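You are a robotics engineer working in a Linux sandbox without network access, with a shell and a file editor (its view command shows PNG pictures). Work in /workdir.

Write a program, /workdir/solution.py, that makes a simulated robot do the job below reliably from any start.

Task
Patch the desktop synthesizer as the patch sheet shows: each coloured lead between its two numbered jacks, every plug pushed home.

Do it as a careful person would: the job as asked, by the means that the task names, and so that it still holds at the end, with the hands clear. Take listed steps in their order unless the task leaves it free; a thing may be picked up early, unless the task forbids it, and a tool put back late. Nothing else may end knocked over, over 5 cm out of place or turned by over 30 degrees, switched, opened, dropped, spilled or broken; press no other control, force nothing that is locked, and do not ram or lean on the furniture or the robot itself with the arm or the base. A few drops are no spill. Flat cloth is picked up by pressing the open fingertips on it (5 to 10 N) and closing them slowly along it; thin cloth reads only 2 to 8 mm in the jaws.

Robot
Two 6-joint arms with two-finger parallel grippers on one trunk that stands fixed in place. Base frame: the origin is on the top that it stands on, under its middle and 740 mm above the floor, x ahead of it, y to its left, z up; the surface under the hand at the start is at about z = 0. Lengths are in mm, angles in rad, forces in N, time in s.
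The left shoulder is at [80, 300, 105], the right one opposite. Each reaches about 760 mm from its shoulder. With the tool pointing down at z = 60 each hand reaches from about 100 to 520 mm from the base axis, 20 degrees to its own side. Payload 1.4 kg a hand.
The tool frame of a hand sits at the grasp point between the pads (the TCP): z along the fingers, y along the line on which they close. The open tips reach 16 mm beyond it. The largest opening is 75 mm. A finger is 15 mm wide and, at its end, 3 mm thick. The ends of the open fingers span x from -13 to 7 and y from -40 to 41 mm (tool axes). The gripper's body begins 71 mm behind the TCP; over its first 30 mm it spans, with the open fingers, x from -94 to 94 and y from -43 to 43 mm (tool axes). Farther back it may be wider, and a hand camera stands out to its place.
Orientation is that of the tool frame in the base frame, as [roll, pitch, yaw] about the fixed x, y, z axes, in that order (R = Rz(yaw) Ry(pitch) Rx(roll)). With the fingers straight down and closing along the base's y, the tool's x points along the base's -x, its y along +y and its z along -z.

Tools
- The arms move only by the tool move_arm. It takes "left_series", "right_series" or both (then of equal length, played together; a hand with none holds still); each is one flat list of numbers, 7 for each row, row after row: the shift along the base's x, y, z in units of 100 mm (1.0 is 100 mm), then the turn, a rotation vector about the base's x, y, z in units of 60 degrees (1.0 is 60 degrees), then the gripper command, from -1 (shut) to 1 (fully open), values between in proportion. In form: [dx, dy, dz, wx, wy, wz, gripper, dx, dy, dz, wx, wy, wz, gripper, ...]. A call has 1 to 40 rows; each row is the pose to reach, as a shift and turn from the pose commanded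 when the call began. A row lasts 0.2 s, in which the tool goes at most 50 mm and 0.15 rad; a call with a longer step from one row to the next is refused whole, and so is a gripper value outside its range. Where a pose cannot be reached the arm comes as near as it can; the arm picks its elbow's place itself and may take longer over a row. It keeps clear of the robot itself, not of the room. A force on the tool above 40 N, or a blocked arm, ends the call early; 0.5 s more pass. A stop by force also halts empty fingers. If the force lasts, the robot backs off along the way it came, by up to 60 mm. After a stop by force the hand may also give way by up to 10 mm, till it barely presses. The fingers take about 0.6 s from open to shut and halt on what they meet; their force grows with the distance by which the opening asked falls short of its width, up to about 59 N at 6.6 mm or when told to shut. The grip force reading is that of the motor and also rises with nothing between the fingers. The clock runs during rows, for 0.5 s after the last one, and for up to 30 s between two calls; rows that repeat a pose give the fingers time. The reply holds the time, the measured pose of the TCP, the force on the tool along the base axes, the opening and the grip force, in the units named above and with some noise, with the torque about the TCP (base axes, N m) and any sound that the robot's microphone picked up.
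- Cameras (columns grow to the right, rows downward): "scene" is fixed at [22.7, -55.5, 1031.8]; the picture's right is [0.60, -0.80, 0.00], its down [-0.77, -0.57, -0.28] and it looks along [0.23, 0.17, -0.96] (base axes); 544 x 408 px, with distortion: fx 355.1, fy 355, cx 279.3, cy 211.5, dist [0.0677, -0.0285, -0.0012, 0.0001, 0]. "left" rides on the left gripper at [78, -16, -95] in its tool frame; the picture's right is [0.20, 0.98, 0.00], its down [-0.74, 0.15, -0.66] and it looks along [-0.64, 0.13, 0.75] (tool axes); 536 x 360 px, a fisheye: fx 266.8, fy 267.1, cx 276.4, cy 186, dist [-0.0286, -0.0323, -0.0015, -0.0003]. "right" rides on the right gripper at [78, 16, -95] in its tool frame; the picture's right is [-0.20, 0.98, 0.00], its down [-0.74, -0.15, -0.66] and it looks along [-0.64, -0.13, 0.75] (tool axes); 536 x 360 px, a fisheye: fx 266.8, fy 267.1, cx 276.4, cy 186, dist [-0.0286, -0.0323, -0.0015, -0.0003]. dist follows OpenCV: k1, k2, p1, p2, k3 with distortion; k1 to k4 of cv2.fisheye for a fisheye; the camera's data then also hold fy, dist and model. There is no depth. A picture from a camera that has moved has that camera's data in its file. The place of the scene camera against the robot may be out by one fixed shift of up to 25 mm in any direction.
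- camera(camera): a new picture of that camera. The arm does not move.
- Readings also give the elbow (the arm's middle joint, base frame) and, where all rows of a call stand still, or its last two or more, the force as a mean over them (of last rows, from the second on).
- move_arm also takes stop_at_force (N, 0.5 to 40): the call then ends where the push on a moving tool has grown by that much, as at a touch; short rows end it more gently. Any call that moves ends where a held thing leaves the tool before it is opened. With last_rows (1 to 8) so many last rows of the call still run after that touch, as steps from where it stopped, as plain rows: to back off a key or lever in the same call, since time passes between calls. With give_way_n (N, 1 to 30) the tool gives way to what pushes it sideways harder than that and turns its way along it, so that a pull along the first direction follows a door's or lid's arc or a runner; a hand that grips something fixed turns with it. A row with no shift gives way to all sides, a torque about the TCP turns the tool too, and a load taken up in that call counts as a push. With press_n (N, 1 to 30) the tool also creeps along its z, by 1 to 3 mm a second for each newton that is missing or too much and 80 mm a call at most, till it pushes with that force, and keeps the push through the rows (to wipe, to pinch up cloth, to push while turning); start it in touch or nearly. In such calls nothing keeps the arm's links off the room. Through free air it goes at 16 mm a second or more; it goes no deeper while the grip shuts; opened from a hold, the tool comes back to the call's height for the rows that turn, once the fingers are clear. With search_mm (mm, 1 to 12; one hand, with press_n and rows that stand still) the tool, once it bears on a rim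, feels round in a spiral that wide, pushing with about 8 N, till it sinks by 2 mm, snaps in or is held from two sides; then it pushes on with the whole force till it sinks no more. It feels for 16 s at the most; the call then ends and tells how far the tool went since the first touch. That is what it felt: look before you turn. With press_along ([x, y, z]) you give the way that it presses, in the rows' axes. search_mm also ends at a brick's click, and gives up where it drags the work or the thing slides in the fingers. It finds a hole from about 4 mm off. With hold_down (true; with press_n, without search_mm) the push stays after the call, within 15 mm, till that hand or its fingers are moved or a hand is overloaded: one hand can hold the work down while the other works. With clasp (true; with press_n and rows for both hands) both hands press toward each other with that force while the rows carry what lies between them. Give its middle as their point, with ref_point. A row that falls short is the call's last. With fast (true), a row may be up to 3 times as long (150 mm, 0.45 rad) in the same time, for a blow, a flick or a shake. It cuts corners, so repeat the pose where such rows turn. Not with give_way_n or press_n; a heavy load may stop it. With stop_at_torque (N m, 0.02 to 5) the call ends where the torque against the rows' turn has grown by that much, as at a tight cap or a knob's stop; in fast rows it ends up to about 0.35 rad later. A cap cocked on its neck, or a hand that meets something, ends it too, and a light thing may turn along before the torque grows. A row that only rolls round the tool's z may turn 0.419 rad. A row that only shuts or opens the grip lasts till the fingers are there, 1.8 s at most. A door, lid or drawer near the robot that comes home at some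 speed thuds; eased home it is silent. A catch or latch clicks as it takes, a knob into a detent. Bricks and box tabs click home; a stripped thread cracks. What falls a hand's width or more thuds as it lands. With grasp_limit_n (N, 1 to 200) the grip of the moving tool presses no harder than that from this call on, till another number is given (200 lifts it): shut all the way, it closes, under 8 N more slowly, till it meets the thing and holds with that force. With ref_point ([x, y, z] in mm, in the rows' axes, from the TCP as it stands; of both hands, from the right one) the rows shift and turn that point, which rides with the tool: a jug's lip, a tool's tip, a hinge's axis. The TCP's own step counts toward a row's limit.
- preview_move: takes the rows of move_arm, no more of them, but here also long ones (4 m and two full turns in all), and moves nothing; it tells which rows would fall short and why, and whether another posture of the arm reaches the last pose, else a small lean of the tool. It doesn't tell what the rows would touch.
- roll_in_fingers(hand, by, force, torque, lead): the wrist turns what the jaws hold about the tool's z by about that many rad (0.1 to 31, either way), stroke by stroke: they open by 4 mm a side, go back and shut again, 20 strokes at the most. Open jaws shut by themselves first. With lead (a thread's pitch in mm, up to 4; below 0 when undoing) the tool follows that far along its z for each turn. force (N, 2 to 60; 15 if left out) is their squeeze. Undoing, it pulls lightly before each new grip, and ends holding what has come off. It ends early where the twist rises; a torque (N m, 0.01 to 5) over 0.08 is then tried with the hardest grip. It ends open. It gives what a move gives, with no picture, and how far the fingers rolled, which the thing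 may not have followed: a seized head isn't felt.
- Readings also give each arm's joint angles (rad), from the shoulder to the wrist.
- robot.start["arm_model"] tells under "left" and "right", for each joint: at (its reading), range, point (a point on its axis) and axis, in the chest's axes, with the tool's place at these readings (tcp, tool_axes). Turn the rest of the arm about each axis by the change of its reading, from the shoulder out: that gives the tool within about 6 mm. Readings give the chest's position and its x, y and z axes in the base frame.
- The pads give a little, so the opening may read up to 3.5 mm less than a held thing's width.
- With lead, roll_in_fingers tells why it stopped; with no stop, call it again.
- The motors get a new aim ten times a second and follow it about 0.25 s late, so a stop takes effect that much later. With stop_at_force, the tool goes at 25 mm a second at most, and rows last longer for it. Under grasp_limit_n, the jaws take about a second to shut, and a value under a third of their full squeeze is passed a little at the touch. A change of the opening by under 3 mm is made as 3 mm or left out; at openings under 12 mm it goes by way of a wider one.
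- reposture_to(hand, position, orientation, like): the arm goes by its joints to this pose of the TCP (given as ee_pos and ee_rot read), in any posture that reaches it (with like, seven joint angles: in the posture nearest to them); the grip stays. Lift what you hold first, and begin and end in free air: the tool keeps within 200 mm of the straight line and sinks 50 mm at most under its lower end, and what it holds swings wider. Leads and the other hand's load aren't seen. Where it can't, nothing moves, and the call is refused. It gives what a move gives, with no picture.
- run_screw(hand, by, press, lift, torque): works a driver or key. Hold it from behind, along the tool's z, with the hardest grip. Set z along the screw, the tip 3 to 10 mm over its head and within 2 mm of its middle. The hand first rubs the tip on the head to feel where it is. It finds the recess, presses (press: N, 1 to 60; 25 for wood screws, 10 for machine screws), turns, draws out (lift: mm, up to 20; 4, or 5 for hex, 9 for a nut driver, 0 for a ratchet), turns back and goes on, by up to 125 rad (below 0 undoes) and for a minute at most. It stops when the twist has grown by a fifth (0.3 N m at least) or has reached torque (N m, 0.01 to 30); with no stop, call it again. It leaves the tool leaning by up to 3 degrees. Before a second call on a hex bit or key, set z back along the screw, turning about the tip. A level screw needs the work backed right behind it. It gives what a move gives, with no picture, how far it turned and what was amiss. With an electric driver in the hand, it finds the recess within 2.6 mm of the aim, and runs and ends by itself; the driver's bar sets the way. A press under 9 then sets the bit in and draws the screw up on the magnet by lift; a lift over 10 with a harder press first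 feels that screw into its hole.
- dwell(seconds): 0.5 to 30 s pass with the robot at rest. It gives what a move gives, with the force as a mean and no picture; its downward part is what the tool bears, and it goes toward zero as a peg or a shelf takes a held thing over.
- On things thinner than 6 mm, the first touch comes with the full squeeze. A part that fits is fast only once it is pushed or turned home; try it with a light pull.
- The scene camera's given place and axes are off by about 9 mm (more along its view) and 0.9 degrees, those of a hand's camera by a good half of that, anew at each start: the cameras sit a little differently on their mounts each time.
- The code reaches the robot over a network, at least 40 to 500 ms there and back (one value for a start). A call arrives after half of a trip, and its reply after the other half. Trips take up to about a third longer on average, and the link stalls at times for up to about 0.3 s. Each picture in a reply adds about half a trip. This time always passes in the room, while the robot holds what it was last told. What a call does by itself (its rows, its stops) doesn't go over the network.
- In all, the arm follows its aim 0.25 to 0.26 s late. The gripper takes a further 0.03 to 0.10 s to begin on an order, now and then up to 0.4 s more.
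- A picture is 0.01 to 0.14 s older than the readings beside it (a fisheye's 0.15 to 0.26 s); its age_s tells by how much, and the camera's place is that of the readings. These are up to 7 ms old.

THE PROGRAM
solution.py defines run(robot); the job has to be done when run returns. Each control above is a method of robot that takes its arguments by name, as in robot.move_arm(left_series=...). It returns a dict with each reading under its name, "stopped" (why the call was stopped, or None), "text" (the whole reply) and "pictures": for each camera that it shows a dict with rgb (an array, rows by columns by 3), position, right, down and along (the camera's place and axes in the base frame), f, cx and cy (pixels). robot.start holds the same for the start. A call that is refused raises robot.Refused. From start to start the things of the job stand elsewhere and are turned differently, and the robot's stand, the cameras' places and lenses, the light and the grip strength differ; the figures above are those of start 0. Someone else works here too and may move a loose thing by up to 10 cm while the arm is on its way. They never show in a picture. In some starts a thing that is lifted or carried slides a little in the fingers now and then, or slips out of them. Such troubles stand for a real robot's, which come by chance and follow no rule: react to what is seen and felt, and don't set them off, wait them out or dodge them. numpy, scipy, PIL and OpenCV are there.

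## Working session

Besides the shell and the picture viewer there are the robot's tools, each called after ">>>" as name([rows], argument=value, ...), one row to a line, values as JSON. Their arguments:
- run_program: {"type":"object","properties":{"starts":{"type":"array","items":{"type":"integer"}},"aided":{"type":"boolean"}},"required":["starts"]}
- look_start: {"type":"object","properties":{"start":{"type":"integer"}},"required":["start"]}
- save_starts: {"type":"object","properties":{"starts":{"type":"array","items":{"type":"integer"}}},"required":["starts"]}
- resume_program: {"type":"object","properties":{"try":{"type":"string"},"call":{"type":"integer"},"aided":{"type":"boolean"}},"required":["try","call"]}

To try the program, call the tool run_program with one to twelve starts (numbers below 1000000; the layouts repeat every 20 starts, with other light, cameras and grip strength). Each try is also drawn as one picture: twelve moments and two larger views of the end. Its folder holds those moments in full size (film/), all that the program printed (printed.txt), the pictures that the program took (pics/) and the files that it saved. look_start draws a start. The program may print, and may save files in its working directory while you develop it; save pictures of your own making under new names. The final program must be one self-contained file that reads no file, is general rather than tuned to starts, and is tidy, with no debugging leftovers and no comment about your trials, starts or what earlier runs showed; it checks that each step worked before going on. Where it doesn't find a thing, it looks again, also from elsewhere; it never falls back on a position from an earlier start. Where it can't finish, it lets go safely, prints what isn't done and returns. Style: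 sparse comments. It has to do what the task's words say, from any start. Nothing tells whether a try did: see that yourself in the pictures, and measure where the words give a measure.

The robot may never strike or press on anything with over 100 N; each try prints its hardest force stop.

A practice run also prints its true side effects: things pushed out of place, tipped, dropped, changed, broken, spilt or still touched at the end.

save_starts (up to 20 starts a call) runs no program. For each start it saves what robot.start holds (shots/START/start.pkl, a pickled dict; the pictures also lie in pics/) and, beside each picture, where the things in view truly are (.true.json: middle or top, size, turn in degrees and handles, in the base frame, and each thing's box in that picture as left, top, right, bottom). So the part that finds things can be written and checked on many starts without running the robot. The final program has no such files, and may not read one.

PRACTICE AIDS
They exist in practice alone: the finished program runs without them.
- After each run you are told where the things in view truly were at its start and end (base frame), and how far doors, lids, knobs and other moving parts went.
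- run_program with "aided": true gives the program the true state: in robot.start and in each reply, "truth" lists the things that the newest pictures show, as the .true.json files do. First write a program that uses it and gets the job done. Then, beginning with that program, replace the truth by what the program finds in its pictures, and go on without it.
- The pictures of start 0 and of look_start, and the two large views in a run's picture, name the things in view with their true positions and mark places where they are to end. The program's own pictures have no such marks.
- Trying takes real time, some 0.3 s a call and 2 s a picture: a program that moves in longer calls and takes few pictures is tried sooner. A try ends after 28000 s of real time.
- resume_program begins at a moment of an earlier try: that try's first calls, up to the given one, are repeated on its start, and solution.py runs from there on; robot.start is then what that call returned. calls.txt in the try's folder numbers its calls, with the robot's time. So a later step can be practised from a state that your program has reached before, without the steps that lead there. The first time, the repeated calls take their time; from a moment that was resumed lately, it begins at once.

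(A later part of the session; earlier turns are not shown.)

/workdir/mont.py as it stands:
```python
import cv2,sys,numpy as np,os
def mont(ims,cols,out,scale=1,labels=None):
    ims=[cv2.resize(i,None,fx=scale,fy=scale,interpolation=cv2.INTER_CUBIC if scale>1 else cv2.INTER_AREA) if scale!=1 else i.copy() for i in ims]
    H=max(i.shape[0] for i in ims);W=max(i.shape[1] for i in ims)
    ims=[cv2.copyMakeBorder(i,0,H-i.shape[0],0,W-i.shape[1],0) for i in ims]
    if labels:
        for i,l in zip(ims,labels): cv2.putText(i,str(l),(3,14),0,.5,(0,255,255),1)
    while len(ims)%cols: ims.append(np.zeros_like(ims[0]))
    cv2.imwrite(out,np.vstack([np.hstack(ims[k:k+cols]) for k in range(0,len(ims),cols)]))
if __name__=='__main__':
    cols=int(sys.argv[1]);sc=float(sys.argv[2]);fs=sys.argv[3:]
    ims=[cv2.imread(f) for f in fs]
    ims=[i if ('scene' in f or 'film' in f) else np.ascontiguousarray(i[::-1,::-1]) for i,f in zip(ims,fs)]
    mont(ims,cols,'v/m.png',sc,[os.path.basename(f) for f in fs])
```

```bash
cd /workdir && cat p1_core.py; cat lg.sh; ls runs | tail -30
```

```text
"""Patch the synthesizer as its patch sheet shows.

Each plug is found with a hand camera and picked off the mat.  Its tip is steered into the mouth of its jack
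by sight, the hand swings it upright there in a light grip and pushes it home.  Millimetres and radians.
"""
import copy
from contextlib import suppress
from itertools import product

import cv2
import numpy as np
from scipy import ndimage
from scipy.optimize import least_squares
from scipy.spatial.transform import Rotation
import sys; sys.path.insert(0, '/workdir'); import dbg  #D

DEG = np.pi / 180
UP = np.array([0.0, 0.0, 1.0])

# The synthesizer, in a frame on its panel midway between the jacks.
PANEL_HEIGHT, MAT = 50.0, -42.0
JACKS = {1 + 8 * row + col: np.array([27 - 54 * row, 42.0 * (3.5 - col), 0.0]) for row in (0, 1) for col in range(8)}
FRONT, BACK, CHEEK = -66.0, 104.0, 188.0

# A plug, along its axis from the barrel's front face.
PIN, PIN_RADIUS, BARREL, BARREL_RADIUS = 29.5, 3.05, 32.0, 6.8
SUNK = 22.7  # a plug that stands less proud than this has its pin in the jack's bore
SEATED = 2.75  # and one that seems less proud than this is home

# The middle and the half width of each colour's range of hues, in degrees.
HUES = {'red': (-4, 13), 'orange': (23, 9), 'yellow': (55, 18),
        'green': (139, 22), 'blue': (224, 22), 'purple': (270, 22)}

PAD = np.array([-0.5, 0.0, 10.0])
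FINGERTIPS = np.array([[4.0, -39.3, 16.0], [4.0, 39.3, 16.0]])
JOINTS = [0, 1, 3, 4, 5, 6]
JOINT_PLAY = np.array([0.3, 0.65, 0.55, 0.35, 0.45, 0.37]) * DEG
JOINT_STIFFNESS = np.array([80.0, 80.0, 80.0, 10.0, 10.0, 10.0]) * 1000


class Setback(Exception):
    """A step did not work out."""


class Missing(Setback):
    """What was looked for is nowhere to be seen."""


def turn(vector):
    return Rotation.from_rotvec(vector).as_matrix()


def turn_vector(matrix):
    return Rotation.from_matrix(matrix).as_rotvec()


def frame(rotation, origin):
    pose = np.eye(4)
    pose[:3, :3], pose[:3, 3] = rotation, origin
    return pose


def nudge(six):
    return frame(turn(six[3:6]), six[:3])


def shifted(pose, by):
    return frame(pose[:3, :3], pose[:3, 3] + by)


def into(pose, points):
    """Points given in the frame `pose`, in the frame that it stands in."""
    return np.asarray(points, float) @ pose[:3, :3].T + pose[:3, 3]


def out_of(pose, points):
    return (np.asarray(points, float) - pose[:3, 3]) @ pose[:3, :3]


def unit(vectors):
    return vectors / np.maximum(np.linalg.norm(vectors, axis=-1, keepdims=True), 1e-9)


def heading(vector):
    return np.arctan2(vector[1], vector[0])


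def level(yaw):
    return np.array([np.cos(yaw), np.sin(yaw), 0.0])


def pointing(yaw, tilt):
    """Fingers down, then swung by `tilt` towards the heading `yaw`; the camera trails behind."""
    return turn([0, 0, yaw]) @ turn([0, -tilt, 0]) @ np.diag([-1.0, 1.0, -1.0])


class Chain:
    """Kinematics of one arm."""

    def __init__(self, start, side):
        model, chest = start['arm_model'][side], np.array(start['chest position'])
        self.at = np.array(model['at'])[JOINTS]
        self.low, self.high = np.array(model['range'])[JOINTS].T
        self.points = np.array(model['point'])[JOINTS] + chest
        self.axes = unit(np.array(model['axis'])[JOINTS])
        self.tool = frame(turn(turn_vector(np.array(model['tool_axes']).T)), np.array(model['tcp']) + chest)

    def _links(self, q):
        pose, points, axes = np.eye(4), [], []
        for point, axis, rotation in zip(self.points, self.axes, turn(self.axes * (q - self.at)[:, None])):
            points.append(into(pose, point))
            axes.append(pose[:3, :3] @ axis)
            pose = pose @ frame(rotation, point - rotation @ point)
        return pose @ self.tool, np.array(points), np.array(axes)

    def pose(self, q):
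        return self._links(q)[0]

    def jacobian(self, q, point):
        _, points, axes = self._links(q)
        return np.vstack([np.cross(axes, point - points).T, axes.T])

    def solve(self, goal, q):
        """Joint angles for a pose, and by how much they miss it."""
        weight = np.array([1, 1, 1, 200, 200, 200])
        for _ in range(40):
            pose, points, axes = self._links(q)
            error = weight * np.r_[goal[:3, 3] - pose[:3, 3], turn_vector(goal[:3, :3] @ pose[:3, :3].T)]
            if np.linalg.norm(error) < 0.03:
                break
            jac = weight[:, None] * np.vstack([np.cross(axes, pose[:3, 3] - points).T, axes.T])
            step = np.linalg.solve(jac.T @ jac + 30 * np.eye(6), jac.T @ error)
            q = np.clip(q + step * min(1, 0.5 / np.abs(step).max()), self.low, self.high)
        return q, np.linalg.norm(error)


class Arm:
    """Moves one arm in calibrated coordinates and makes up for the play that friction gives its joints."""

    def __init__(self, robot, side, readings):
        self.robot, self.side, self.readings = robot, side, readings
        self.outward = 1 if side == 'left' else -1
        self.chain = Chain(robot.start, side)
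        self.offsets, self.mount, self.given_mount = np.zeros(6), None, None
        self.panel, self.white = None, np.ones(3)
        self.sag, self.play, self.strain = np.zeros(6), JOINT_PLAY.copy(), np.zeros(6)
        self.aim, self.aim_known = self.q, False
        self.opening, self.snapped, self.popped = 75.0, False, False

    @property
    def q(self):
        return np.array(self.readings[self.side + '_joint angles'])[JOINTS]

    @property
    def pose(self):
        return self.pose_at(self.q)

    @property
    def width(self):
        return self.readings[self.side + '_grip_width']

    @property
    def force(self):
        return np.array(self.readings[self.side + '_contact_force'])

    @property
    def snagged(self):
        """Whether something holds the hand back, in free air."""
        return self.force[2] < -6.5 or np.linalg.norm(self.force) > 11

    def pose_at(self, q):
        return self.chain.pose(q + self.offsets)

    def bearing(self, point):
        return heading(point - self.chain.points[0])

    def seed(self, goal):
        return np.r_[self.bearing(goal[:3, 3]), 0.4, 1.4, 1.2, 1.57, 0]

    def solve(self, goal, margin=2.5 * DEG):
        """Joint readings that put the tool at `goal`, or None."""
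        q, miss = self.chain.solve(goal, self.seed(goal))
        q = q - self.offsets
        inside = np.all(q > self.chain.low + margin) and np.all(q < self.chain.high - margin)
        return q if miss < 0.5 and inside else None

    def nearest(self, goal, seed):
        q, miss = self.chain.solve(goal, seed + self.offsets)
        if miss > 25:
            raise Setback('out of reach')
        q = q - self.offsets
        return np.clip(q, self.chain.low + 0.5 * DEG, self.chain.high - 0.5 * DEG)

    def _rows(self, aims):
        base, rows = self.chain.pose(self.aim), []
        for aim in aims:
            pose = self.chain.pose(aim)
            rows += [*(pose[:3, 3] - base[:3, 3]) / 100, *turn_vector(pose[:3, :3] @ base[:3, :3].T) / (60 * DEG),
                     self.opening / 37.5 - 1]
        return {self.side + '_series': [float(value) for value in rows]}

    def _steps(self, start, end, length, angle):
        """Joint angles from `start` to `end`, in steps no longer than given."""
        count = 1
        while True:
            path = np.linspace(start, end, count + 1)
            poses = np.array([self.chain.pose(q) for q in path])
            moves = np.linalg.norm(np.diff(poses[:, :3, 3], axis=0), axis=1)
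            turns = Rotation.from_matrix(poses[1:, :3, :3] @ poses[:-1, :3, :3].transpose(0, 2, 1)).magnitude()
            excess = max(moves.max() / length, turns.max() / angle)
            if excess <= 1:
                return list(path[1:])
            count = max(count + 1, int(count * excess))

    def listen(self, reply):
        """A plug snaps as it goes home and pops as it is pulled."""
        heard = reply.get('text', '').partition('heard:')[2]
        self.snapped |= 'snap' in heard
        self.popped |= 'pop' in heard

    def command(self, aims, **options):
        """Send joint aims as they are.  Returns whether the arm took all of them."""
        rows = []
        for aim in aims:
            aim = np.clip(aim, self.chain.low + 0.1 * DEG, self.chain.high - 0.1 * DEG)
            rows += self._steps(rows[-1] if rows else self.aim, aim, 47, 0.145)
        for first in range(0, len(rows), 40):
            part = rows[first:first + 40]
            reply = self.robot.move_arm(**self._rows(part), **options)
            self.readings.update(reply)
            self.aim = part[-1]
            self.listen(reply)
            dbg.move(self, reply)  #D
            if reply['stopped'] or 'out of reach' in reply['text']:
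                self.aim, self.aim_known = self.q, False
                return False
        return True

    def anchor(self):
        """Make the commanded pose known again by commanding the present one outright."""
        aim, pose = self.q, self.chain.pose(self.q)
        try:
            reply = self.robot.reposture_to(hand=self.side, position=pose[:3, 3].tolist(),
                                            orientation=Rotation.from_matrix(pose[:3, :3]).as_euler('xyz').tolist(),
                                            like=self.readings[self.side + '_joint angles'])
        except self.robot.Refused as why:
            dbg.log('anchor refused', why)  #D
            return
        self.readings.update(reply)
        self.aim, self.aim_known = aim, True
        dbg.move(self, reply)  #D

    def windup(self, q, point, force):
        """How far the aims of the soft joints must lie beyond `q` to exert `force` at `point`."""
        return force @ self.chain.jacobian(q + self.offsets, point)[:3] / JOINT_STIFFNESS

    def reaches(self, *goals, push=0.0, margin=2.5 * DEG):
        """Whether the tool can take these poses clear of the robot, and push down in the last one."""
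        aims = [self.solve(goal, margin) for goal in goals]
        if any(aim is None for aim in aims):
            return False
        aims.append(aims[-1] + self.windup(aims[-1], goals[-1][:3, 3], -push * UP))
        text = self.robot.preview_move(**self._rows(aims))['text']
        if 'short' in text: dbg.log('   preview', text)  #D
        return "robot's body" not in text

    def follow(self, path, free=True, hold=1, loads=None):
        """Take the joints along `path`; each aim leads by the joint's play in the way that it turns.

        `loads` gives for each step a point and the force that the soft joints are wound up to exert there.
        """
        start = last = self.q
        way, aims = np.zeros(6), []
        for index, q in enumerate(path):
            moving = np.abs(q - last) > 0.06 * DEG
            way = np.where(moving, np.sign(q - last), way)
            last = np.where(moving, q, last)
            aims.append(q + self.sag + self.strain + way * self.play)
            if loads is not None:
                aims[-1] += self.windup(q, *loads[index])
        done = self.command(aims + aims[-1:] * hold)
        if done and free and self.aim_known:
            moved = (way != 0) & (np.abs(self.q - start) > 0.2 * DEG)
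            surprise = np.clip(path[-1] - self.q, -0.6 * DEG, 0.6 * DEG) * moved
            self.sag += 0.25 * surprise
            self.play = np.clip(self.play + 0.08 * way * surprise, 0.6 * JOINT_PLAY, 1.6 * JOINT_PLAY)
        return done

    def route(self, goals, pace=35.0, straight=False):
        """A joint path through the poses `goals` that starts and ends gently."""
        path = [self.q]
        for goal in goals:
            if straight:
                start = self.pose_at(path[-1])
                shift, swing = goal[:3, 3] - start[:3, 3], turn_vector(goal[:3, :3] @ start[:3, :3].T)
                count = int(max(np.linalg.norm(shift) / 15, np.linalg.norm(swing) / 0.1)) + 1
                for part in np.linspace(0, 1, count + 1)[1:]:
                    pose = frame(turn(part * swing) @ start[:3, :3], start[:3, 3] + part * shift)
                    path.append(self.nearest(pose, path[-1]))
            else:
                path += self._steps(path[-1], self.nearest(goal, self.seed(goal) - self.offsets), 15, 0.1)
        poses = np.array([self.pose_at(q) for q in path])
        if poses[:, 2, 3].min() < min(pose[2, 3] for pose in [poses[0], *goals]) - 20:
            raise Setback('the way there dips too low')
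        moves = np.linalg.norm(np.diff(poses[:, :3, 3], axis=0), axis=1) / pace
        turns = Rotation.from_matrix(poses[1:, :3, :3] @ poses[:-1, :3, :3].transpose(0, 2, 1)).magnitude() / 0.125
        clock = np.r_[0, np.cumsum(np.maximum(moves, turns) + 1e-6)]
        speeds = np.ones(int(clock[-1] + 1.9) + 1)
        speeds[0], speeds[-2:] = 0.5, speeds[-2:] * [0.6, 0.25]
        times = clock[-1] * np.cumsum(speeds) / speeds.sum()
        return list(np.array([np.interp(times, clock, joint) for joint in np.array(path).T]).T)

    def move(self, *goals, pace=35.0, straight=False, free=True):
        self.strain[:] = 0
        if free and not self.aim_known:
            self.anchor()
        return self.follow(self.route(goals, pace, straight), free)

    def go(self, *goals, **options):
        """Like `move`, but the tool has to get there, or very nearly."""
        if not self.move(*goals, **options):
            if self.readings['stopped'] or np.linalg.norm(self.pose[:3, 3] - goals[-1][:3, 3]) > 8:
                raise Setback('the arm was stopped on its way')

    def raised(self, pose, by):
        """`pose` lifted, with the fingers swung forward as far as the wrist needs for that."""
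        across = np.cross(level(self.bearing(pose[:3, 3])), UP)
        for lean in np.arange(0, 60, 5) * DEG:
            goal = frame(turn(lean * across) @ pose[:3, :3], pose[:3, 3] + by * UP)
            if self.solve(goal) is not None:
                return goal
        return pose

    def rise(self, height):
        """Straight up, if the tool is lower than this."""
        if self.pose[2, 3] < height:
            self.move(self.raised(self.pose, height - self.pose[2, 3]), straight=True, pace=25, free=False)

    def relax(self):
        self.command([self.q + self.sag] * 2)

    def grip(self, opening, rows=3, **options):
        self.opening = opening
        self.command([self.aim] * rows, **options)

    def look(self, tag=''):
        reply = self.robot.camera(camera=self.side)
        picture = reply['pictures'][self.side]
        self.listen(reply)
        if self.mount is None:
            axes = np.array([picture['right'], picture['down'], picture['along']]).T
            self.mount = np.linalg.inv(self.chain.pose(self.q)) @ frame(turn(turn_vector(axes)), picture['position'])
            self.given_mount = self.mount
        view = View(picture, self.q, self.pose @ self.mount, self.white)
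        dbg.picture(self, view, picture, tag, reply)  #D
        return view


#!/bin/bash
# lg.sh RUN start t0 t1
awk -v a=$3 -v b=$4 '{t=substr($1,2)+0} t>=a&&t<=b' runs/$1_start$2/log.txt | grep -vE "track|standing|truth|preview" | sed -e 's/  */ /g' -e 's/lag \[[^]]*\]//' -e 's/stops so far.*//' | cut -c1-${5:-150} | uniq
024_start81
024_start82
024_start83
024_start84
024_start85
024_start86
025_start87
025_start88
025_start89
025_start90
025_start91
025_start92
025_start93
025_start94
025_start95
025_start96
025_start97
025_start98
026_start100
026_start101
026_start102
026_start103
026_start104
026_start105
026_start106
026_start107
026_start108
026_start109
026_start110
026_start99
```

```bash
cd /workdir && cat p2_vision.py; cat pk.py | head -40
```

```text
class View:
    """A fisheye picture and the pose of the camera that took it."""

    def __init__(self, picture, q, pose, white):
        self.rgb, self.q, self.pose = (picture['rgb'] / white).astype(np.float32), q, pose
        self.focal = np.array([picture['f'], picture['fy']])
        self.centre = np.array([picture['cx'], picture['cy']])
        self.dist, self.masks = np.array(picture['dist']), {}

    @property
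    def eye(self):
        return self.pose[:3, 3]

    def placed(self, pose):
        view = copy.copy(self)
        view.pose = pose
        return view

    def project(self, points, pose=None):
        local = out_of(self.pose if pose is None else pose, points)
        radius = np.hypot(local[..., 0], local[..., 1]) + 1e-9
        angle = np.minimum(np.arctan2(radius, local[..., 2]), 1.3)
        square, k = angle ** 2, self.dist
        bent = angle * (1 + square * (k[0] + square * (k[1] + square * (k[2] + square * k[3]))))
        return local[..., :2] * (bent / radius)[..., None] * self.focal + self.centre

    def sees(self, points):
        pixels, size = self.project(points), np.array(self.rgb.shape[1::-1])
        return (np.linalg.norm(pixels - self.centre, axis=-1) < 256) & np.all((pixels > 1) & (pixels < size - 2), -1)

    def sample(self, image, points, kind=cv2.INTER_LINEAR):
        pixels = self.project(points).astype(np.float32)
        values = cv2.remap(image, pixels.reshape(-1, pixels.shape[-2], 2), None, kind, borderMode=cv2.BORDER_REPLICATE)
        return values.reshape(pixels.shape[:-1] + image.shape[2:])

    def colours(self, points, kind=cv2.INTER_LINEAR):
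        return self.sample(self.rgb, points, kind)

    def hidden(self, points, colour):
        """Whether a lead of another colour shows at or right beside these points."""
        if colour not in self.masks:
            mask = np.float32(foreign(cv2.blur(self.rgb, (3, 3)), colour) > 0.6)
            self.masks[colour] = cv2.dilate(cv2.morphologyEx(mask, cv2.MORPH_OPEN, np.ones((3, 3))), np.ones((7, 7)))
        return self.sample(self.masks[colour], points)


def grid(xs, ys, z=0.0):
    return np.stack([*np.meshgrid(xs, ys, indexing='ij'), np.full((len(xs), len(ys)), z)], -1)


def peak(scores):
    """Place of the highest score, to a fraction of a cell, and that score (0 if it lies on the border)."""
    i, j = np.unravel_index(np.argmax(scores), scores.shape)
    if not (0 < i < scores.shape[0] - 1 and 0 < j < scores.shape[1] - 1):
        return np.array([i, j], float), 0.0
    near = np.array([scores[i - 1:i + 2, j], scores[i, j - 1:j + 2]])
    curve = np.minimum(near[:, 0] - 2 * near[:, 1] + near[:, 2], -1e-6)
    return np.array([i, j]) + 0.5 * (near[:, 0] - near[:, 2]) / curve, scores[i, j]


def ring_patch(step):
    """A jack seen from above: a dark hole in a grey ring."""
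    fine = np.arange(-11, 11.01, step / 4)
    radius = np.hypot(*np.meshgrid(fine, fine))
    patch = np.where(radius < 3.6, 0.12, np.where(radius < 8.8, 0.5, 1.0)).astype(np.float32)
    return cv2.GaussianBlur(patch, (0, 0), 3.0 / step)[::4, ::4].copy()


class Panel:
    """Finds the synthesizer's panel by its jacks and by the numbers printed in front of them."""

    STEP = 0.5
    XS, YS = np.arange(-85, 62, STEP), np.arange(-185, 185.1, STEP)

    def __init__(self):
        self.ring, self.filled = ring_patch(self.STEP), {}
        self.marks = [(place, self.ring) for place in JACKS.values()]

    def flat(self, view, pose):
        points = into(pose, grid(self.XS, self.YS))
        return view.colours(points, cv2.INTER_CUBIC).mean(-1), view.sees(points)

    def window(self, image, place, half):
        i, j = int(round((place[0] - self.XS[0]) / self.STEP)), int(round((place[1] - self.YS[0]) / self.STEP))
        return image[i - half:i + half + 1, j - half:j + half + 1]

    def sightings(self, view, pose, reach):
        """Indices of the marks seen within `reach` of their places, and their pixels."""
        image, seen = self.flat(view, pose)
        found, pixels, cells = [], [], int(reach / self.STEP)
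        for index, (place, patch) in enumerate(self.marks):
            half = len(patch) // 2
            if index + 1 in self.filled or not self.window(seen, place, half - 3).all():
                continue
            at, score = peak(cv2.matchTemplate(self.window(image, place, half + cells), patch, cv2.TM_CCOEFF_NORMED))
            if score > 0.72:
                found.append(index)
                pixels.append(view.project(into(pose, place + np.r_[(at - cells) * self.STEP, 0])))
        return np.array(found, int), np.array(pixels).reshape(-1, 2)

    def match(self, image, place, patch):
        return cv2.matchTemplate(self.window(image, place, len(patch) // 2 + 2), patch, cv2.TM_CCOEFF_NORMED).max()

    def numbers_agree(self, view, pose):
        """How many more of the numbers in view stand in their own place than in another's."""
        (image, seen), numbers, votes = self.flat(view, pose), self.marks[len(JACKS):], 0
        for index, (place, _) in enumerate(numbers):
            scores = [self.match(image, place, patch) for _, patch in numbers]
            if max(scores) > 0.78 and self.window(seen, place, 16).all():
                votes += int(np.argmax(scores) == index) - int(max(scores) > max(scores[index] + 0.1, 0.85))
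        return votes

    def places(self, indices):
        return np.array([self.marks[index][0] for index in indices]).reshape(-1, 3)

    def track(self, view, pose, slack=1.0, least=4):
        """The panel's pose as this view shows it, with the marks and pixels that bear it out, or None."""
        spread = slack * np.array([6, 6, 2.5, 0.8 * DEG, 0.8 * DEG, 1.5 * DEG])
        change, pivot = np.zeros(6), frame(np.eye(3), [0, out_of(pose, view.eye + 130 * view.pose[:3, 2])[1], 0])
        pivot[1, 3] = np.clip(pivot[1, 3], -CHEEK, CHEEK)

        def changed(six):
            return pose @ pivot @ nudge(six) @ np.linalg.inv(pivot)

        for reach in (min(12 * slack, 12), 4):
            found, pixels = self.sightings(view, changed(change), reach)
            if len(found) < least:
                return None
            places = self.places(found)

            def errors(six):
                return np.r_[(view.project(into(changed(six), places)) - pixels).ravel() / 0.5, six / spread / 2]

            for loss in ('soft_l1', 'cauchy'):
                change = least_squares(errors, change, loss=loss, x_scale=spread).x
        good = np.linalg.norm(errors(change)[:-6].reshape(-1, 2), axis=1) < 3
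        dbg.mark(view, pixels[good], pix=True); dbg.mark(view, pixels[~good], (255, 0, 0), pix=True)  #D
        dbg.log('   track', good.sum(), len(good), change[:3], np.degrees(change[3:]), float(np.median(abs(errors(change)[:-6])) / 2), 'agree', self.numbers_agree(view, changed(change)))  #D
        if good.sum() < least or self.numbers_agree(view, changed(change)) < -1:
            return None
        return changed(change), found[good], pixels[good]

    def search(self, view, near=None):
        """Like `track`, but looks all over the desk, or within half a column of the pose `near`."""
        points = grid(np.arange(120.0, 520), np.arange(-400.0, 400), PANEL_HEIGHT)
        image, seen, maps = view.colours(points).mean(-1), view.sees(points), []
        for _, patch in self.marks:
            scores = np.pad(cv2.matchTemplate(image, patch[::2, ::2].copy(), cv2.TM_CCOEFF_NORMED), len(patch) // 4)
            maps.append(cv2.dilate(np.clip(scores - 0.55, 0, 0.25) * seen, np.ones((7, 7))))
        allowed = 1 if near is None else np.linalg.norm((points - near[:3, 3])[..., :2], axis=-1) < 24
        best, pose, result = 0, None, None
        for yaw in np.arange(-20, 21, 2) * DEG if near is None else heading(near[:3, 0]) + np.arange(-6, 7, 2) * DEG:
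            for scale in (0.92, 0.96, 1.0, 1.04, 1.08):
                places = np.rint(scale * self.places(range(len(maps))) @ turn([0, 0, yaw]).T).astype(int)
                total = allowed * sum(np.roll(scores, (-x, -y), (0, 1)) for scores, (x, y, _) in zip(maps, places))
                if total.max() > best:
                    best, middle = total.max(), points.reshape(-1, 3)[np.argmax(total)]
                    pose = frame(turn([0, 0, yaw]), view.eye + (middle - view.eye) / scale)
        for _ in range(2):
            if pose is not None:
                result = self.track(view, pose, slack=4)
                pose = result and result[0]
        return result

    def learn(self, views, poses):
        """Take the printed numbers as further marks, from views of the empty panel."""
        images = []
        for view, pose in zip(views, poses):
            image, seen = self.flat(view, pose)
            paper = cv2.blur(cv2.dilate(image, np.ones((25, 25))), (41, 41))
            distance = np.linalg.norm(into(pose, grid(self.XS, self.YS)) - view.eye, axis=-1)
            images.append((image / (paper + 1), seen * ((view.eye[2] - pose[2, 3]) / distance ** 2) ** 4))
        for place in JACKS.values():
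            place = place - [19, 0, 0]
            cuts = [(self.window(weight, place, 20).min(), self.window(image, place, 20)) for image, weight in images]
            cuts = [cut for weight, cut in sorted(cuts, key=lambda pair: -pair[0])[:3] if weight > 0]
            if cuts:
                self.marks.append((place, np.median(cuts, axis=0).astype(np.float32)))


def fingertip_pixels(views, mount):
    """Where the ends of the open fingers show in the picture; they are what stays dark in all views."""
    image = np.max([view.rgb.mean(-1) for view in views], axis=0)
    pixels = []
    for tip in FINGERTIPS:
        middle, behind = views[0].project([tip, tip - [0, 0, 15]], mount)
        fine = np.arange(-32, 32, 0.25)
        table = (middle + np.stack(np.meshgrid(fine, fine), -1)).astype(np.float32)
        cut = cv2.remap(image, table, None, cv2.INTER_CUBIC)
        dark, bright = np.percentile(cut, [4, 55])
        labels, _ = ndimage.label(cut < (dark + bright) / 2)
        finger = table[labels == 1 + np.argmax(np.bincount(labels[labels > 0] - 1, minlength=1))]
        if bright < dark + 25 or not len(finger):
            return None
        reach = finger @ unit(middle - behind)
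        pixels.append(finger[reach > reach.max() - 2].mean(0))
    return np.array(pixels)


def calibrate(arm, views, sightings, guess, mount, tips=None):
    """Fit the arm's joint offsets, its camera's mount and the panel's pose to views of the panel."""
    spread = np.r_[np.full(6, 2 * DEG), np.full(3, 4.0), np.full(3, 0.5 * DEG), 100, 100, 1, 20 * DEG]

    def unpack(x):
        panel = frame(turn([0, 0, x[15]]), [guess[0, 3] + x[12], guess[1, 3] + x[13], PANEL_HEIGHT + x[14]])
        return x[:6], mount @ nudge(x[6:12]), panel

    def errors(x):
        offsets, seat, panel = unpack(x)
        misses = [view.project(into(panel, places), arm.chain.pose(view.q + offsets) @ seat) - pixels
                  for view, (places, pixels) in zip(views, sightings)]
        if tips is not None:
            misses += [views[0].project(FINGERTIPS, seat) - tips] * 6
        return np.r_[np.concatenate(misses).ravel() / 1.5, x / spread]

    fit = least_squares(errors, np.zeros(16), loss='soft_l1', x_scale=spread)
    dbg.log('calib', arm.side, len(views), 'off', np.degrees(fit.x[:6]), 'mount', fit.x[6:9], np.degrees(fit.x[9:12]), 'panel', unpack(fit.x)[2][:3, 3], float(np.degrees(fit.x[15])), 'med px', float(1.5 * np.median(abs(fit.fun[:-16]))))  #D
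    arm.offsets, arm.mount, arm.panel = unpack(fit.x)
    for view in views:
        view.pose = arm.pose_at(view.q) @ arm.mount
    return 1.5 * np.median(np.abs(fit.fun[:-16]))


def likeness(rgb, colour):
    """How well colours match the named one, from 0 to 1."""
    top, span = rgb.max(-1), np.ptp(rgb, axis=-1)
    saturation = span / (top + 8)
    if colour == 'white':
        return np.clip((0.3 - saturation) / 0.12, 0, 1) * np.clip((top - 50) / 40, 0, 1)
    red, green, blue = np.moveaxis(rgb, -1, 0)
    hue = np.arctan2(np.sqrt(3) * (green - blue), 2 * red - green - blue) / DEG
    warm = colour in ('red', 'orange', 'yellow')
    middle, width = HUES[colour]
    off = (np.abs((hue - middle + 180) % 360 - 180) - width) / (9 if warm else 22)
    return np.clip(1 - off, 0, 1) * np.clip((saturation - (0.47 if warm else 0.25)) / 0.15, 0, 1)


def foreign(rgb, colour):
    """How surely these are the colours of another lead, from 0 to 1."""
    others = np.max([likeness(rgb, other) for other in HUES if other != colour], 0)
    return np.clip(others - likeness(rgb, colour), 0, 1) * np.clip(np.ptp(rgb, axis=-1) / 12 - 1, 0, 1)


def read_sheet(view, panel):
    """The patch drawn on the sheet that leans behind the synthesizer, as {colour: jacks}, or None."""
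    plane = panel @ frame(turn([0, -70 * DEG, 0]), [BACK + 106, 0, -45])
    points = into(plane, grid(np.arange(20.0, 330), np.arange(-300.0, 300)))
    image = view.colours(points, cv2.INTER_CUBIC)
    radius = np.hypot(*np.meshgrid(np.arange(-10, 11), np.arange(-10, 11)))
    dots = [cv2.GaussianBlur(1 - np.float32(dark), (0, 0), 1.2) for dark in (radius < 7.5, abs(radius - 6.5) < 1)]
    scores = np.pad(np.max([cv2.matchTemplate(image.min(-1), dot, cv2.TM_CCOEFF_NORMED) for dot in dots], 0), 10)
    scores *= view.sees(points)
    wide, layout, best = ndimage.maximum_filter(np.clip(scores, 0, 0.75), 5), np.array(list(JACKS.values())), 0
    for lean in np.arange(-4, 5, 2) * DEG:
        for across in np.arange(0.76, 1.05, 0.02):
            for along in across * np.array([0.9, 1.0, 1.1]):
                places = np.rint((layout * [along, across, 0]) @ turn([0, 0, lean]).T).astype(int)[:, :2]
                total = sum(np.roll(wide, (-x, -y), (0, 1)) for x, y in places)[45:-45, 175:-175]
                if total.max() > best:
                    best, cells = total.max(), places + np.unravel_index(np.argmax(total), total.shape) + [45, 175]
    patch = {}
    for jack, (i, j) in zip(JACKS, cells):
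        (di, dj), score = peak(scores[i - 6:i + 7, j - 6:j + 7])
        i, j = int(round(i - 6 + di)), int(round(j - 6 + dj))
        fill = image[i - 2:i + 3, j - 2:j + 3].mean((0, 1))
        paper = np.percentile(image[i - 16:i + 17, j - 16:j + 17], 80, axis=(0, 1))
        fill = 200 * fill / paper
        names = {colour: likeness(fill, colour) for colour in HUES} | {'white': fill.min() > 165}
        dbg.mark(view, points[i, j]); dbg.log('   dot', jack, float(score), fill, max(names, key=names.get), float(max(names.values())))  #D
        if score < 0.45:
            return None
        if max(names.values()) > 0.3:
            patch.setdefault(max(names, key=names.get), []).append(jack)
    return patch if patch and all(len(jacks) == 2 for jacks in patch.values()) else None


class Plug:
    """A plug's pose: the middle of the barrel's front face and the direction of the pin."""

    def __init__(self, front, axis, score=0.0):
        self.front, self.axis, self.score = np.asarray(front, float), np.asarray(axis, float), score

    @property
    def middle(self):
        return self.at(-BARREL / 2)

    def at(self, distance):
        return self.front + np.multiply.outer(distance, self.axis)

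    def moved(self, pose):
        return Plug(into(pose, self.front), pose[:3, :3] @ self.axis, self.score)


def outline_pieces(flanks):
    """Stretches of a plug's outline: weight, places along the axis, radius, angles round it, end it belongs to."""
    ones = np.ones(4)
    pieces = [(1.0, -BARREL * ones, BARREL_RADIUS, np.linspace(50, 130, 4) * DEG, -1),
              (1.0, PIN * ones, 2.2, np.linspace(50, 130, 4) * DEG, 1)]
    for side in (0, np.pi):
        pieces += [(1.0, np.linspace(-11, -1.5, 4), BARREL_RADIUS, side * ones, 0),
                   (0.8, 0 * ones, BARREL_RADIUS, np.abs(side - np.linspace(25, 55, 4) * DEG), 1),
                   (0.5, np.linspace(7, 16, 4), PIN_RADIUS, side * ones, 0),
                   (0.5, np.linspace(18, 27, 4), PIN_RADIUS, side * ones, 0)]
        if flanks:
            pieces += [(1.0, np.linspace(-30, -15, 4), BARREL_RADIUS, side * ones, 0)]
    return [np.array(column) for column in zip(*pieces)]


LYING, HELD = outline_pieces(True), outline_pieces(False)


def plug_evidence(view, fronts, axes, colour, outline, blur, doubt):
    """For each pose, how sharply the picture shows a plug there, and how much of one (0 to 1).

    Parts of a held plug that another lead hides count as `doubt`.
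    """
    weights, along, radii, angles, ends = outline
    fronts, axes, ends = fronts[:, None], axes[:, None], ends[:, None, None]
    ray = fronts - view.eye
    across = unit(np.cross(axes, ray))
    spine = fronts[:, None] + along[..., None] * axes[:, None]
    facing = np.sign(np.sum((spine - view.eye) * axes[:, None], -1, keepdims=True))
    bulge = -facing * ends * np.cross(across, axes)[:, None]
    radial = np.cos(angles)[..., None] * across[:, None] + np.sin(angles)[..., None] * bulge
    points = spine + radii[:, None, None] * radial
    step = np.where(ends == 0, radial, 1.3 * ends * axes[:, None])
    step = step * blur / view.focal[0] * np.linalg.norm(ray, axis=-1)[:, None, None]
    contrast = np.linalg.norm((view.colours(points - step) - view.colours(points + step)).mean(2), axis=-1)
    spots = fronts + np.array([-3, -6, -9, -12] if outline is HELD else [-4, -12, -20, -28])[:, None] * axes
    spots = np.concatenate([spots + 4 * across, spots - 4 * across], 1)
    paint = view.colours(spots)
    bright = paint.max(-1).mean(1) + 20
    marks = likeness(paint, colour)
    sharp, whole = np.log1p(contrast / 12), np.clip(contrast / (0.2 * bright[:, None]), 0, 1)
    if outline is HELD:
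        hidden = np.clip(1.5 * view.hidden(points, colour).mean(2), 0, 1)
        sharp, whole = sharp + hidden * (2 * doubt - sharp), whole + hidden * (doubt - whole)
        marks = (marks + view.hidden(spots, colour) * (doubt - marks)).mean(1)
    else:
        sleeve = view.colours(fronts - (BARREL + np.array([4.0, 5.5, 7.0]))[:, None] * axes).max(-1).min(1)
        pin = likeness(view.colours(fronts + np.linspace(8, 26, 4)[:, None] * axes), colour).mean(1)
        dark_sleeve, bare_pin = np.clip(1.6 - 2.6 * sleeve / bright, 0, 1), 1 - 0.7 * pin * (colour != 'white')
        marks = marks.mean(1) * (0.3 + 0.7 * dark_sleeve) * bare_pin
    if len(fronts) == 1: dbg.mark(view, points, (0, 255, 0))  #D
    return np.average(sharp, 1, weights) * (0.6 + 0.4 * marks), np.average(whole, 1, weights) ** 2 * marks


def plug_scores(views, fronts, axes, colour, outline, blur, doubt=0.7):
    sharpness, trust = np.mean([plug_evidence(view, fronts, axes, colour, outline, blur, doubt) for view in views], 0)
    return sharpness + trust, trust


def rested(eye, middles, axes, floor):
    """The middles of barrels, moved along their lines of sight till the plugs rest on the height `floor`."""
    on_tip = PIN_RADIUS - (BARREL / 2 + PIN - PIN_RADIUS) * axes[:, 2]
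    heights = floor + np.maximum(on_tip, BARREL_RADIUS + BARREL / 2 * np.abs(axes[:, 2]))
    return eye + (middles - eye) * ((heights - eye[2]) / (middles[:, 2] - eye[2]))[:, None]


def fit_plug(views, guess, sideways, spread, colour, outline=LYING, floor=None):
    """The plug pose near `guess` that the views show best, resting on the height `floor` if that is given.

    `spread` is the doubt in it: along the axis, along `sideways`, across both, then in turns about those two.
    """
    sideways = unit(sideways - (sideways @ guess.axis) * guess.axis)
    basis = np.array([guess.axis, sideways, np.cross(guess.axis, sideways)])
    random, mean, scatter = np.random.default_rng(0), np.zeros(5), np.eye(5)

    def judge(samples, blur):
        changes = samples * spread
        axes = unit(guess.axis + np.tan(changes[:, 3:4] * DEG) * -basis[2] + np.tan(changes[:, 4:5] * DEG) * basis[1])
        middles = guess.middle + changes[:, :3] @ basis
        if floor is not None:
            middles = rested(views[0].eye, middles, axes, floor + changes[:, 2] / 3)
        fronts = middles + BARREL / 2 * axes
        return fronts, axes, *plug_scores(views, fronts, axes, colour, outline, blur)

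    for count, blur in ((900, 3.5), (400, 3), (300, 2.5), (250, 2), (200, 1.6), (200, 1.3), (200, 1.2), (200, 1.2)):
        samples = random.multivariate_normal(mean, scatter, count).clip(-3.5, 3.5)
        merit = judge(samples, blur)[2] - 0.012 * np.sum(samples ** 2, 1)
        elite = samples[np.argsort(-merit)[:25]]
        mean, scatter = elite[:12].mean(0), 1.5 * np.cov(elite.T) + 0.1 * scatter
    fronts, axes, _, trust = judge(mean[None], 1.5)
    return Plug(fronts[0], axes[0], trust[0])


def spot_plugs(view, colour, floor):
    """Plugs of this colour that seem to lie about, best first.

    `floor` gives the height at which lines of sight through some points end, or NaN where they are of no use.
    """
    middle = np.r_[(view.eye + 90 * view.pose[:3, 2])[:2], 15]
    steps = np.arange(-260.0, 260)
    points = middle + grid(steps, steps)
    heights = floor(points)
    image = view.colours(points)
    mask = (likeness(image, colour) > 0.5) & view.sees(points) & np.isfinite(heights)
    if colour == 'white':
        grey = cv2.blur(image.mean(-1), (3, 3))
        mask &= grey > 1.25 * cv2.morphologyEx(grey, cv2.MORPH_OPEN, np.ones((25, 25)))
    radius = cv2.distanceTransform(cv2.morphologyEx(np.uint8(mask), cv2.MORPH_CLOSE, np.ones((5, 5))), cv2.DIST_L2, 5)
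    spots = (radius > 4) & (radius < 15) & (radius > ndimage.maximum_filter(radius, 9) - 0.3)
    centres = []
    for index in np.argsort(np.abs(radius[spots] - 8)):
        point = points[spots][index]
        if len(centres) < 20 and all(np.linalg.norm(point - other) > 11 for other, _ in centres):
            centres.append((point, heights[spots][index]))
    yaws, dips, shifts = (part.ravel() for part in np.meshgrid(
        np.arange(0, 360, 10) * DEG, [0, 0.25, 0.7], [-9, -4.5, 0, 4.5, 9]))
    axes = unit(np.stack([np.cos(yaws), np.sin(yaws), -dips], -1))
    roughs = []
    for point, height in centres:
        fronts = rested(view.eye, point[None], axes, height) + (BARREL / 2 + shifts)[:, None] * axes
        scores = plug_scores([view], fronts, axes, colour, LYING, 3.5)[0] - 0.3 * dips
        roughs.append((Plug(fronts[scores.argmax()], axes[scores.argmax()], scores.max()), height))
    plugs = []
    for rough, height in sorted(roughs, key=lambda pair: -pair[0].score):
        if len(plugs) < 4 and all(np.linalg.norm(view.project(rough.middle) - view.project(plug.middle)) > 14
                                  for plug in plugs):
            plugs.append(fit_plug([view], rough, np.cross(UP, rough.axis), [3, 3, 6, 6, 6], colour, floor=height))
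    return sorted(plugs, key=lambda plug: -plug.score)


def common_axis(sightings):
    """The direction that best fits a plug as seen from several eyes; each sees little of a lean towards itself."""
    total = np.zeros((3, 3))
    for eye, plug in sightings:
        across = unit(np.cross(plug.middle - eye, plug.axis))
        along = np.cross(across, plug.axis)
        total += np.outer(across, across) + np.outer(along, along) / 100
    axis = np.linalg.eigh(total)[1][:, 0]
    return axis * np.sign(axis @ plug.axis)


def standing_height(view, panel, jack, colour, expected):
    """How far proud a plug of this colour seems to stand in the jack, or None.  Leaning away adds to that.

    What other leads hide is taken to look as it would with the plug at the height `expected`.
    """
    hole, normal = into(panel, JACKS[jack]), panel[:3, 2]
    across = unit(np.cross(normal, hole - view.eye))
    front, steps = np.cross(normal, across), np.arange(-18, 56, 0.5)
    sides = np.array([-4, -2, 0, 2, 4.0])[:, None]
    starts, best, height = np.arange(24, len(steps) - 24), 0.55, None
    for lean in np.arange(-12, 13, 2) * DEG:
        spine = hole + steps[:, None, None] * (normal + lean * across)
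        if colour == 'white':
            # The barrel hardly shows against the panel, but the black sleeve on top of it does.
            spine = spine + BARREL * (normal + lean * across)
            light = np.log(view.colours(spine + sides / 2 * across + 4 * front).max(-1).mean(1) + 4)
            scores = [(np.percentile(light[i - 22:i - 2], 20) - light[i + 2:i + 10].max()) / 1.8 for i in starts]
        else:
            skin = spine + sides * across + np.sqrt(BARREL_RADIUS ** 2 - sides ** 2) * front
            paint, guess = likeness(view.colours(skin), colour), 0.2 + 0.6 * (steps[:, None] > expected)
            paint += view.hidden(skin, colour) * (guess - paint) * (paint < 0.5)
            scores = [paint[i:i + 12].mean() - paint[i - 8:i].mean() for i in starts]
        if max(scores) > best:
            best, height = max(scores), steps[starts[np.argmax(scores)]]
    dbg.log('   standing', height, float(best))  #D
    return height


def paper_tint(views, panel):
    """The colour cast of a camera, from the panel's face."""
    points = into(panel, grid(np.arange(-55.0, 50, 2), np.arange(-165.0, 165, 2)))
    colours = np.concatenate([view.colours(points)[view.sees(points)] for view in views])
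    colours = colours[(colours.max(1) < 250) & (colours.max(1) > 0.6 * np.median(colours.max(1)))]
    return np.median(colours / colours.mean(1, keepdims=True), axis=0)


# pk.py RUN cols scale [crop=..] [nomark] start:idx,idx,a-b ...
import sys,subprocess,pickle,glob,numpy as np,cv2
from mont import mont
run=sys.argv[1]; cols=int(sys.argv[2]); sc=float(sys.argv[3]); sel=sys.argv[4:]
crop=[list(map(int,a[5:].split(','))) for a in sel if a.startswith('crop=')]; nomark='nomark' in sel
ims=[];lab=[]
for a in [a for a in sel if ':' in a]:
    st,idx=a.split(':'); rd=f'runs/{run}_start{st}'; M={}
    try:
        f=open(rd+'/marks.pkl','rb')
        while True:
            n,p,c=pickle.load(f); M.setdefault(n,[]).append((p,c))
    except Exception: pass
    for i in [j for t in idx.split(',') for j in (range(int(t.split('-')[0]),int(t.split('-')[1])+1) if '-' in t else [int(t)])]:
        d=pickle.load(open(f'{rd}/d/{i:03d}.pkl','rb')); im=np.ascontiguousarray(d['pic']['rgb'][:,:,::-1]); H,W=im.shape[:2]; hand=d['side']!='scene'
        if hand: im=np.ascontiguousarray(im[::-1,::-1])
        x0,y0,x1,y1=crop[0] if crop and hand else (0,0,W,H) if hand else (120,60,460,330)
        k=sc if hand or not crop else sc*(crop[0][3]-crop[0][1])/270
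        im=cv2.resize(im[y0:y1,x0:x1],None,fx=k,fy=k,interpolation=cv2.INTER_CUBIC if k>1 else cv2.INTER_AREA)
        for p,c in ([] if nomark else M.get(i,[])):
            if len(p)>30 and 'all' not in sel: continue
            for u,v in p:
                if np.isfinite(u+v) and abs(u)+abs(v)<5000: cv2.circle(im,(int(((W-1-u-x0+.5)*sc-.5)*16),int(((H-1-v-y0+.5)*sc-.5)*16)),24,c[::-1],-1,cv2.LINE_AA,4)
        ims.append(im);lab.append(f"{st}:{i} {d['tag']}")
mont(ims,cols,'v/m.png',1,lab)
```

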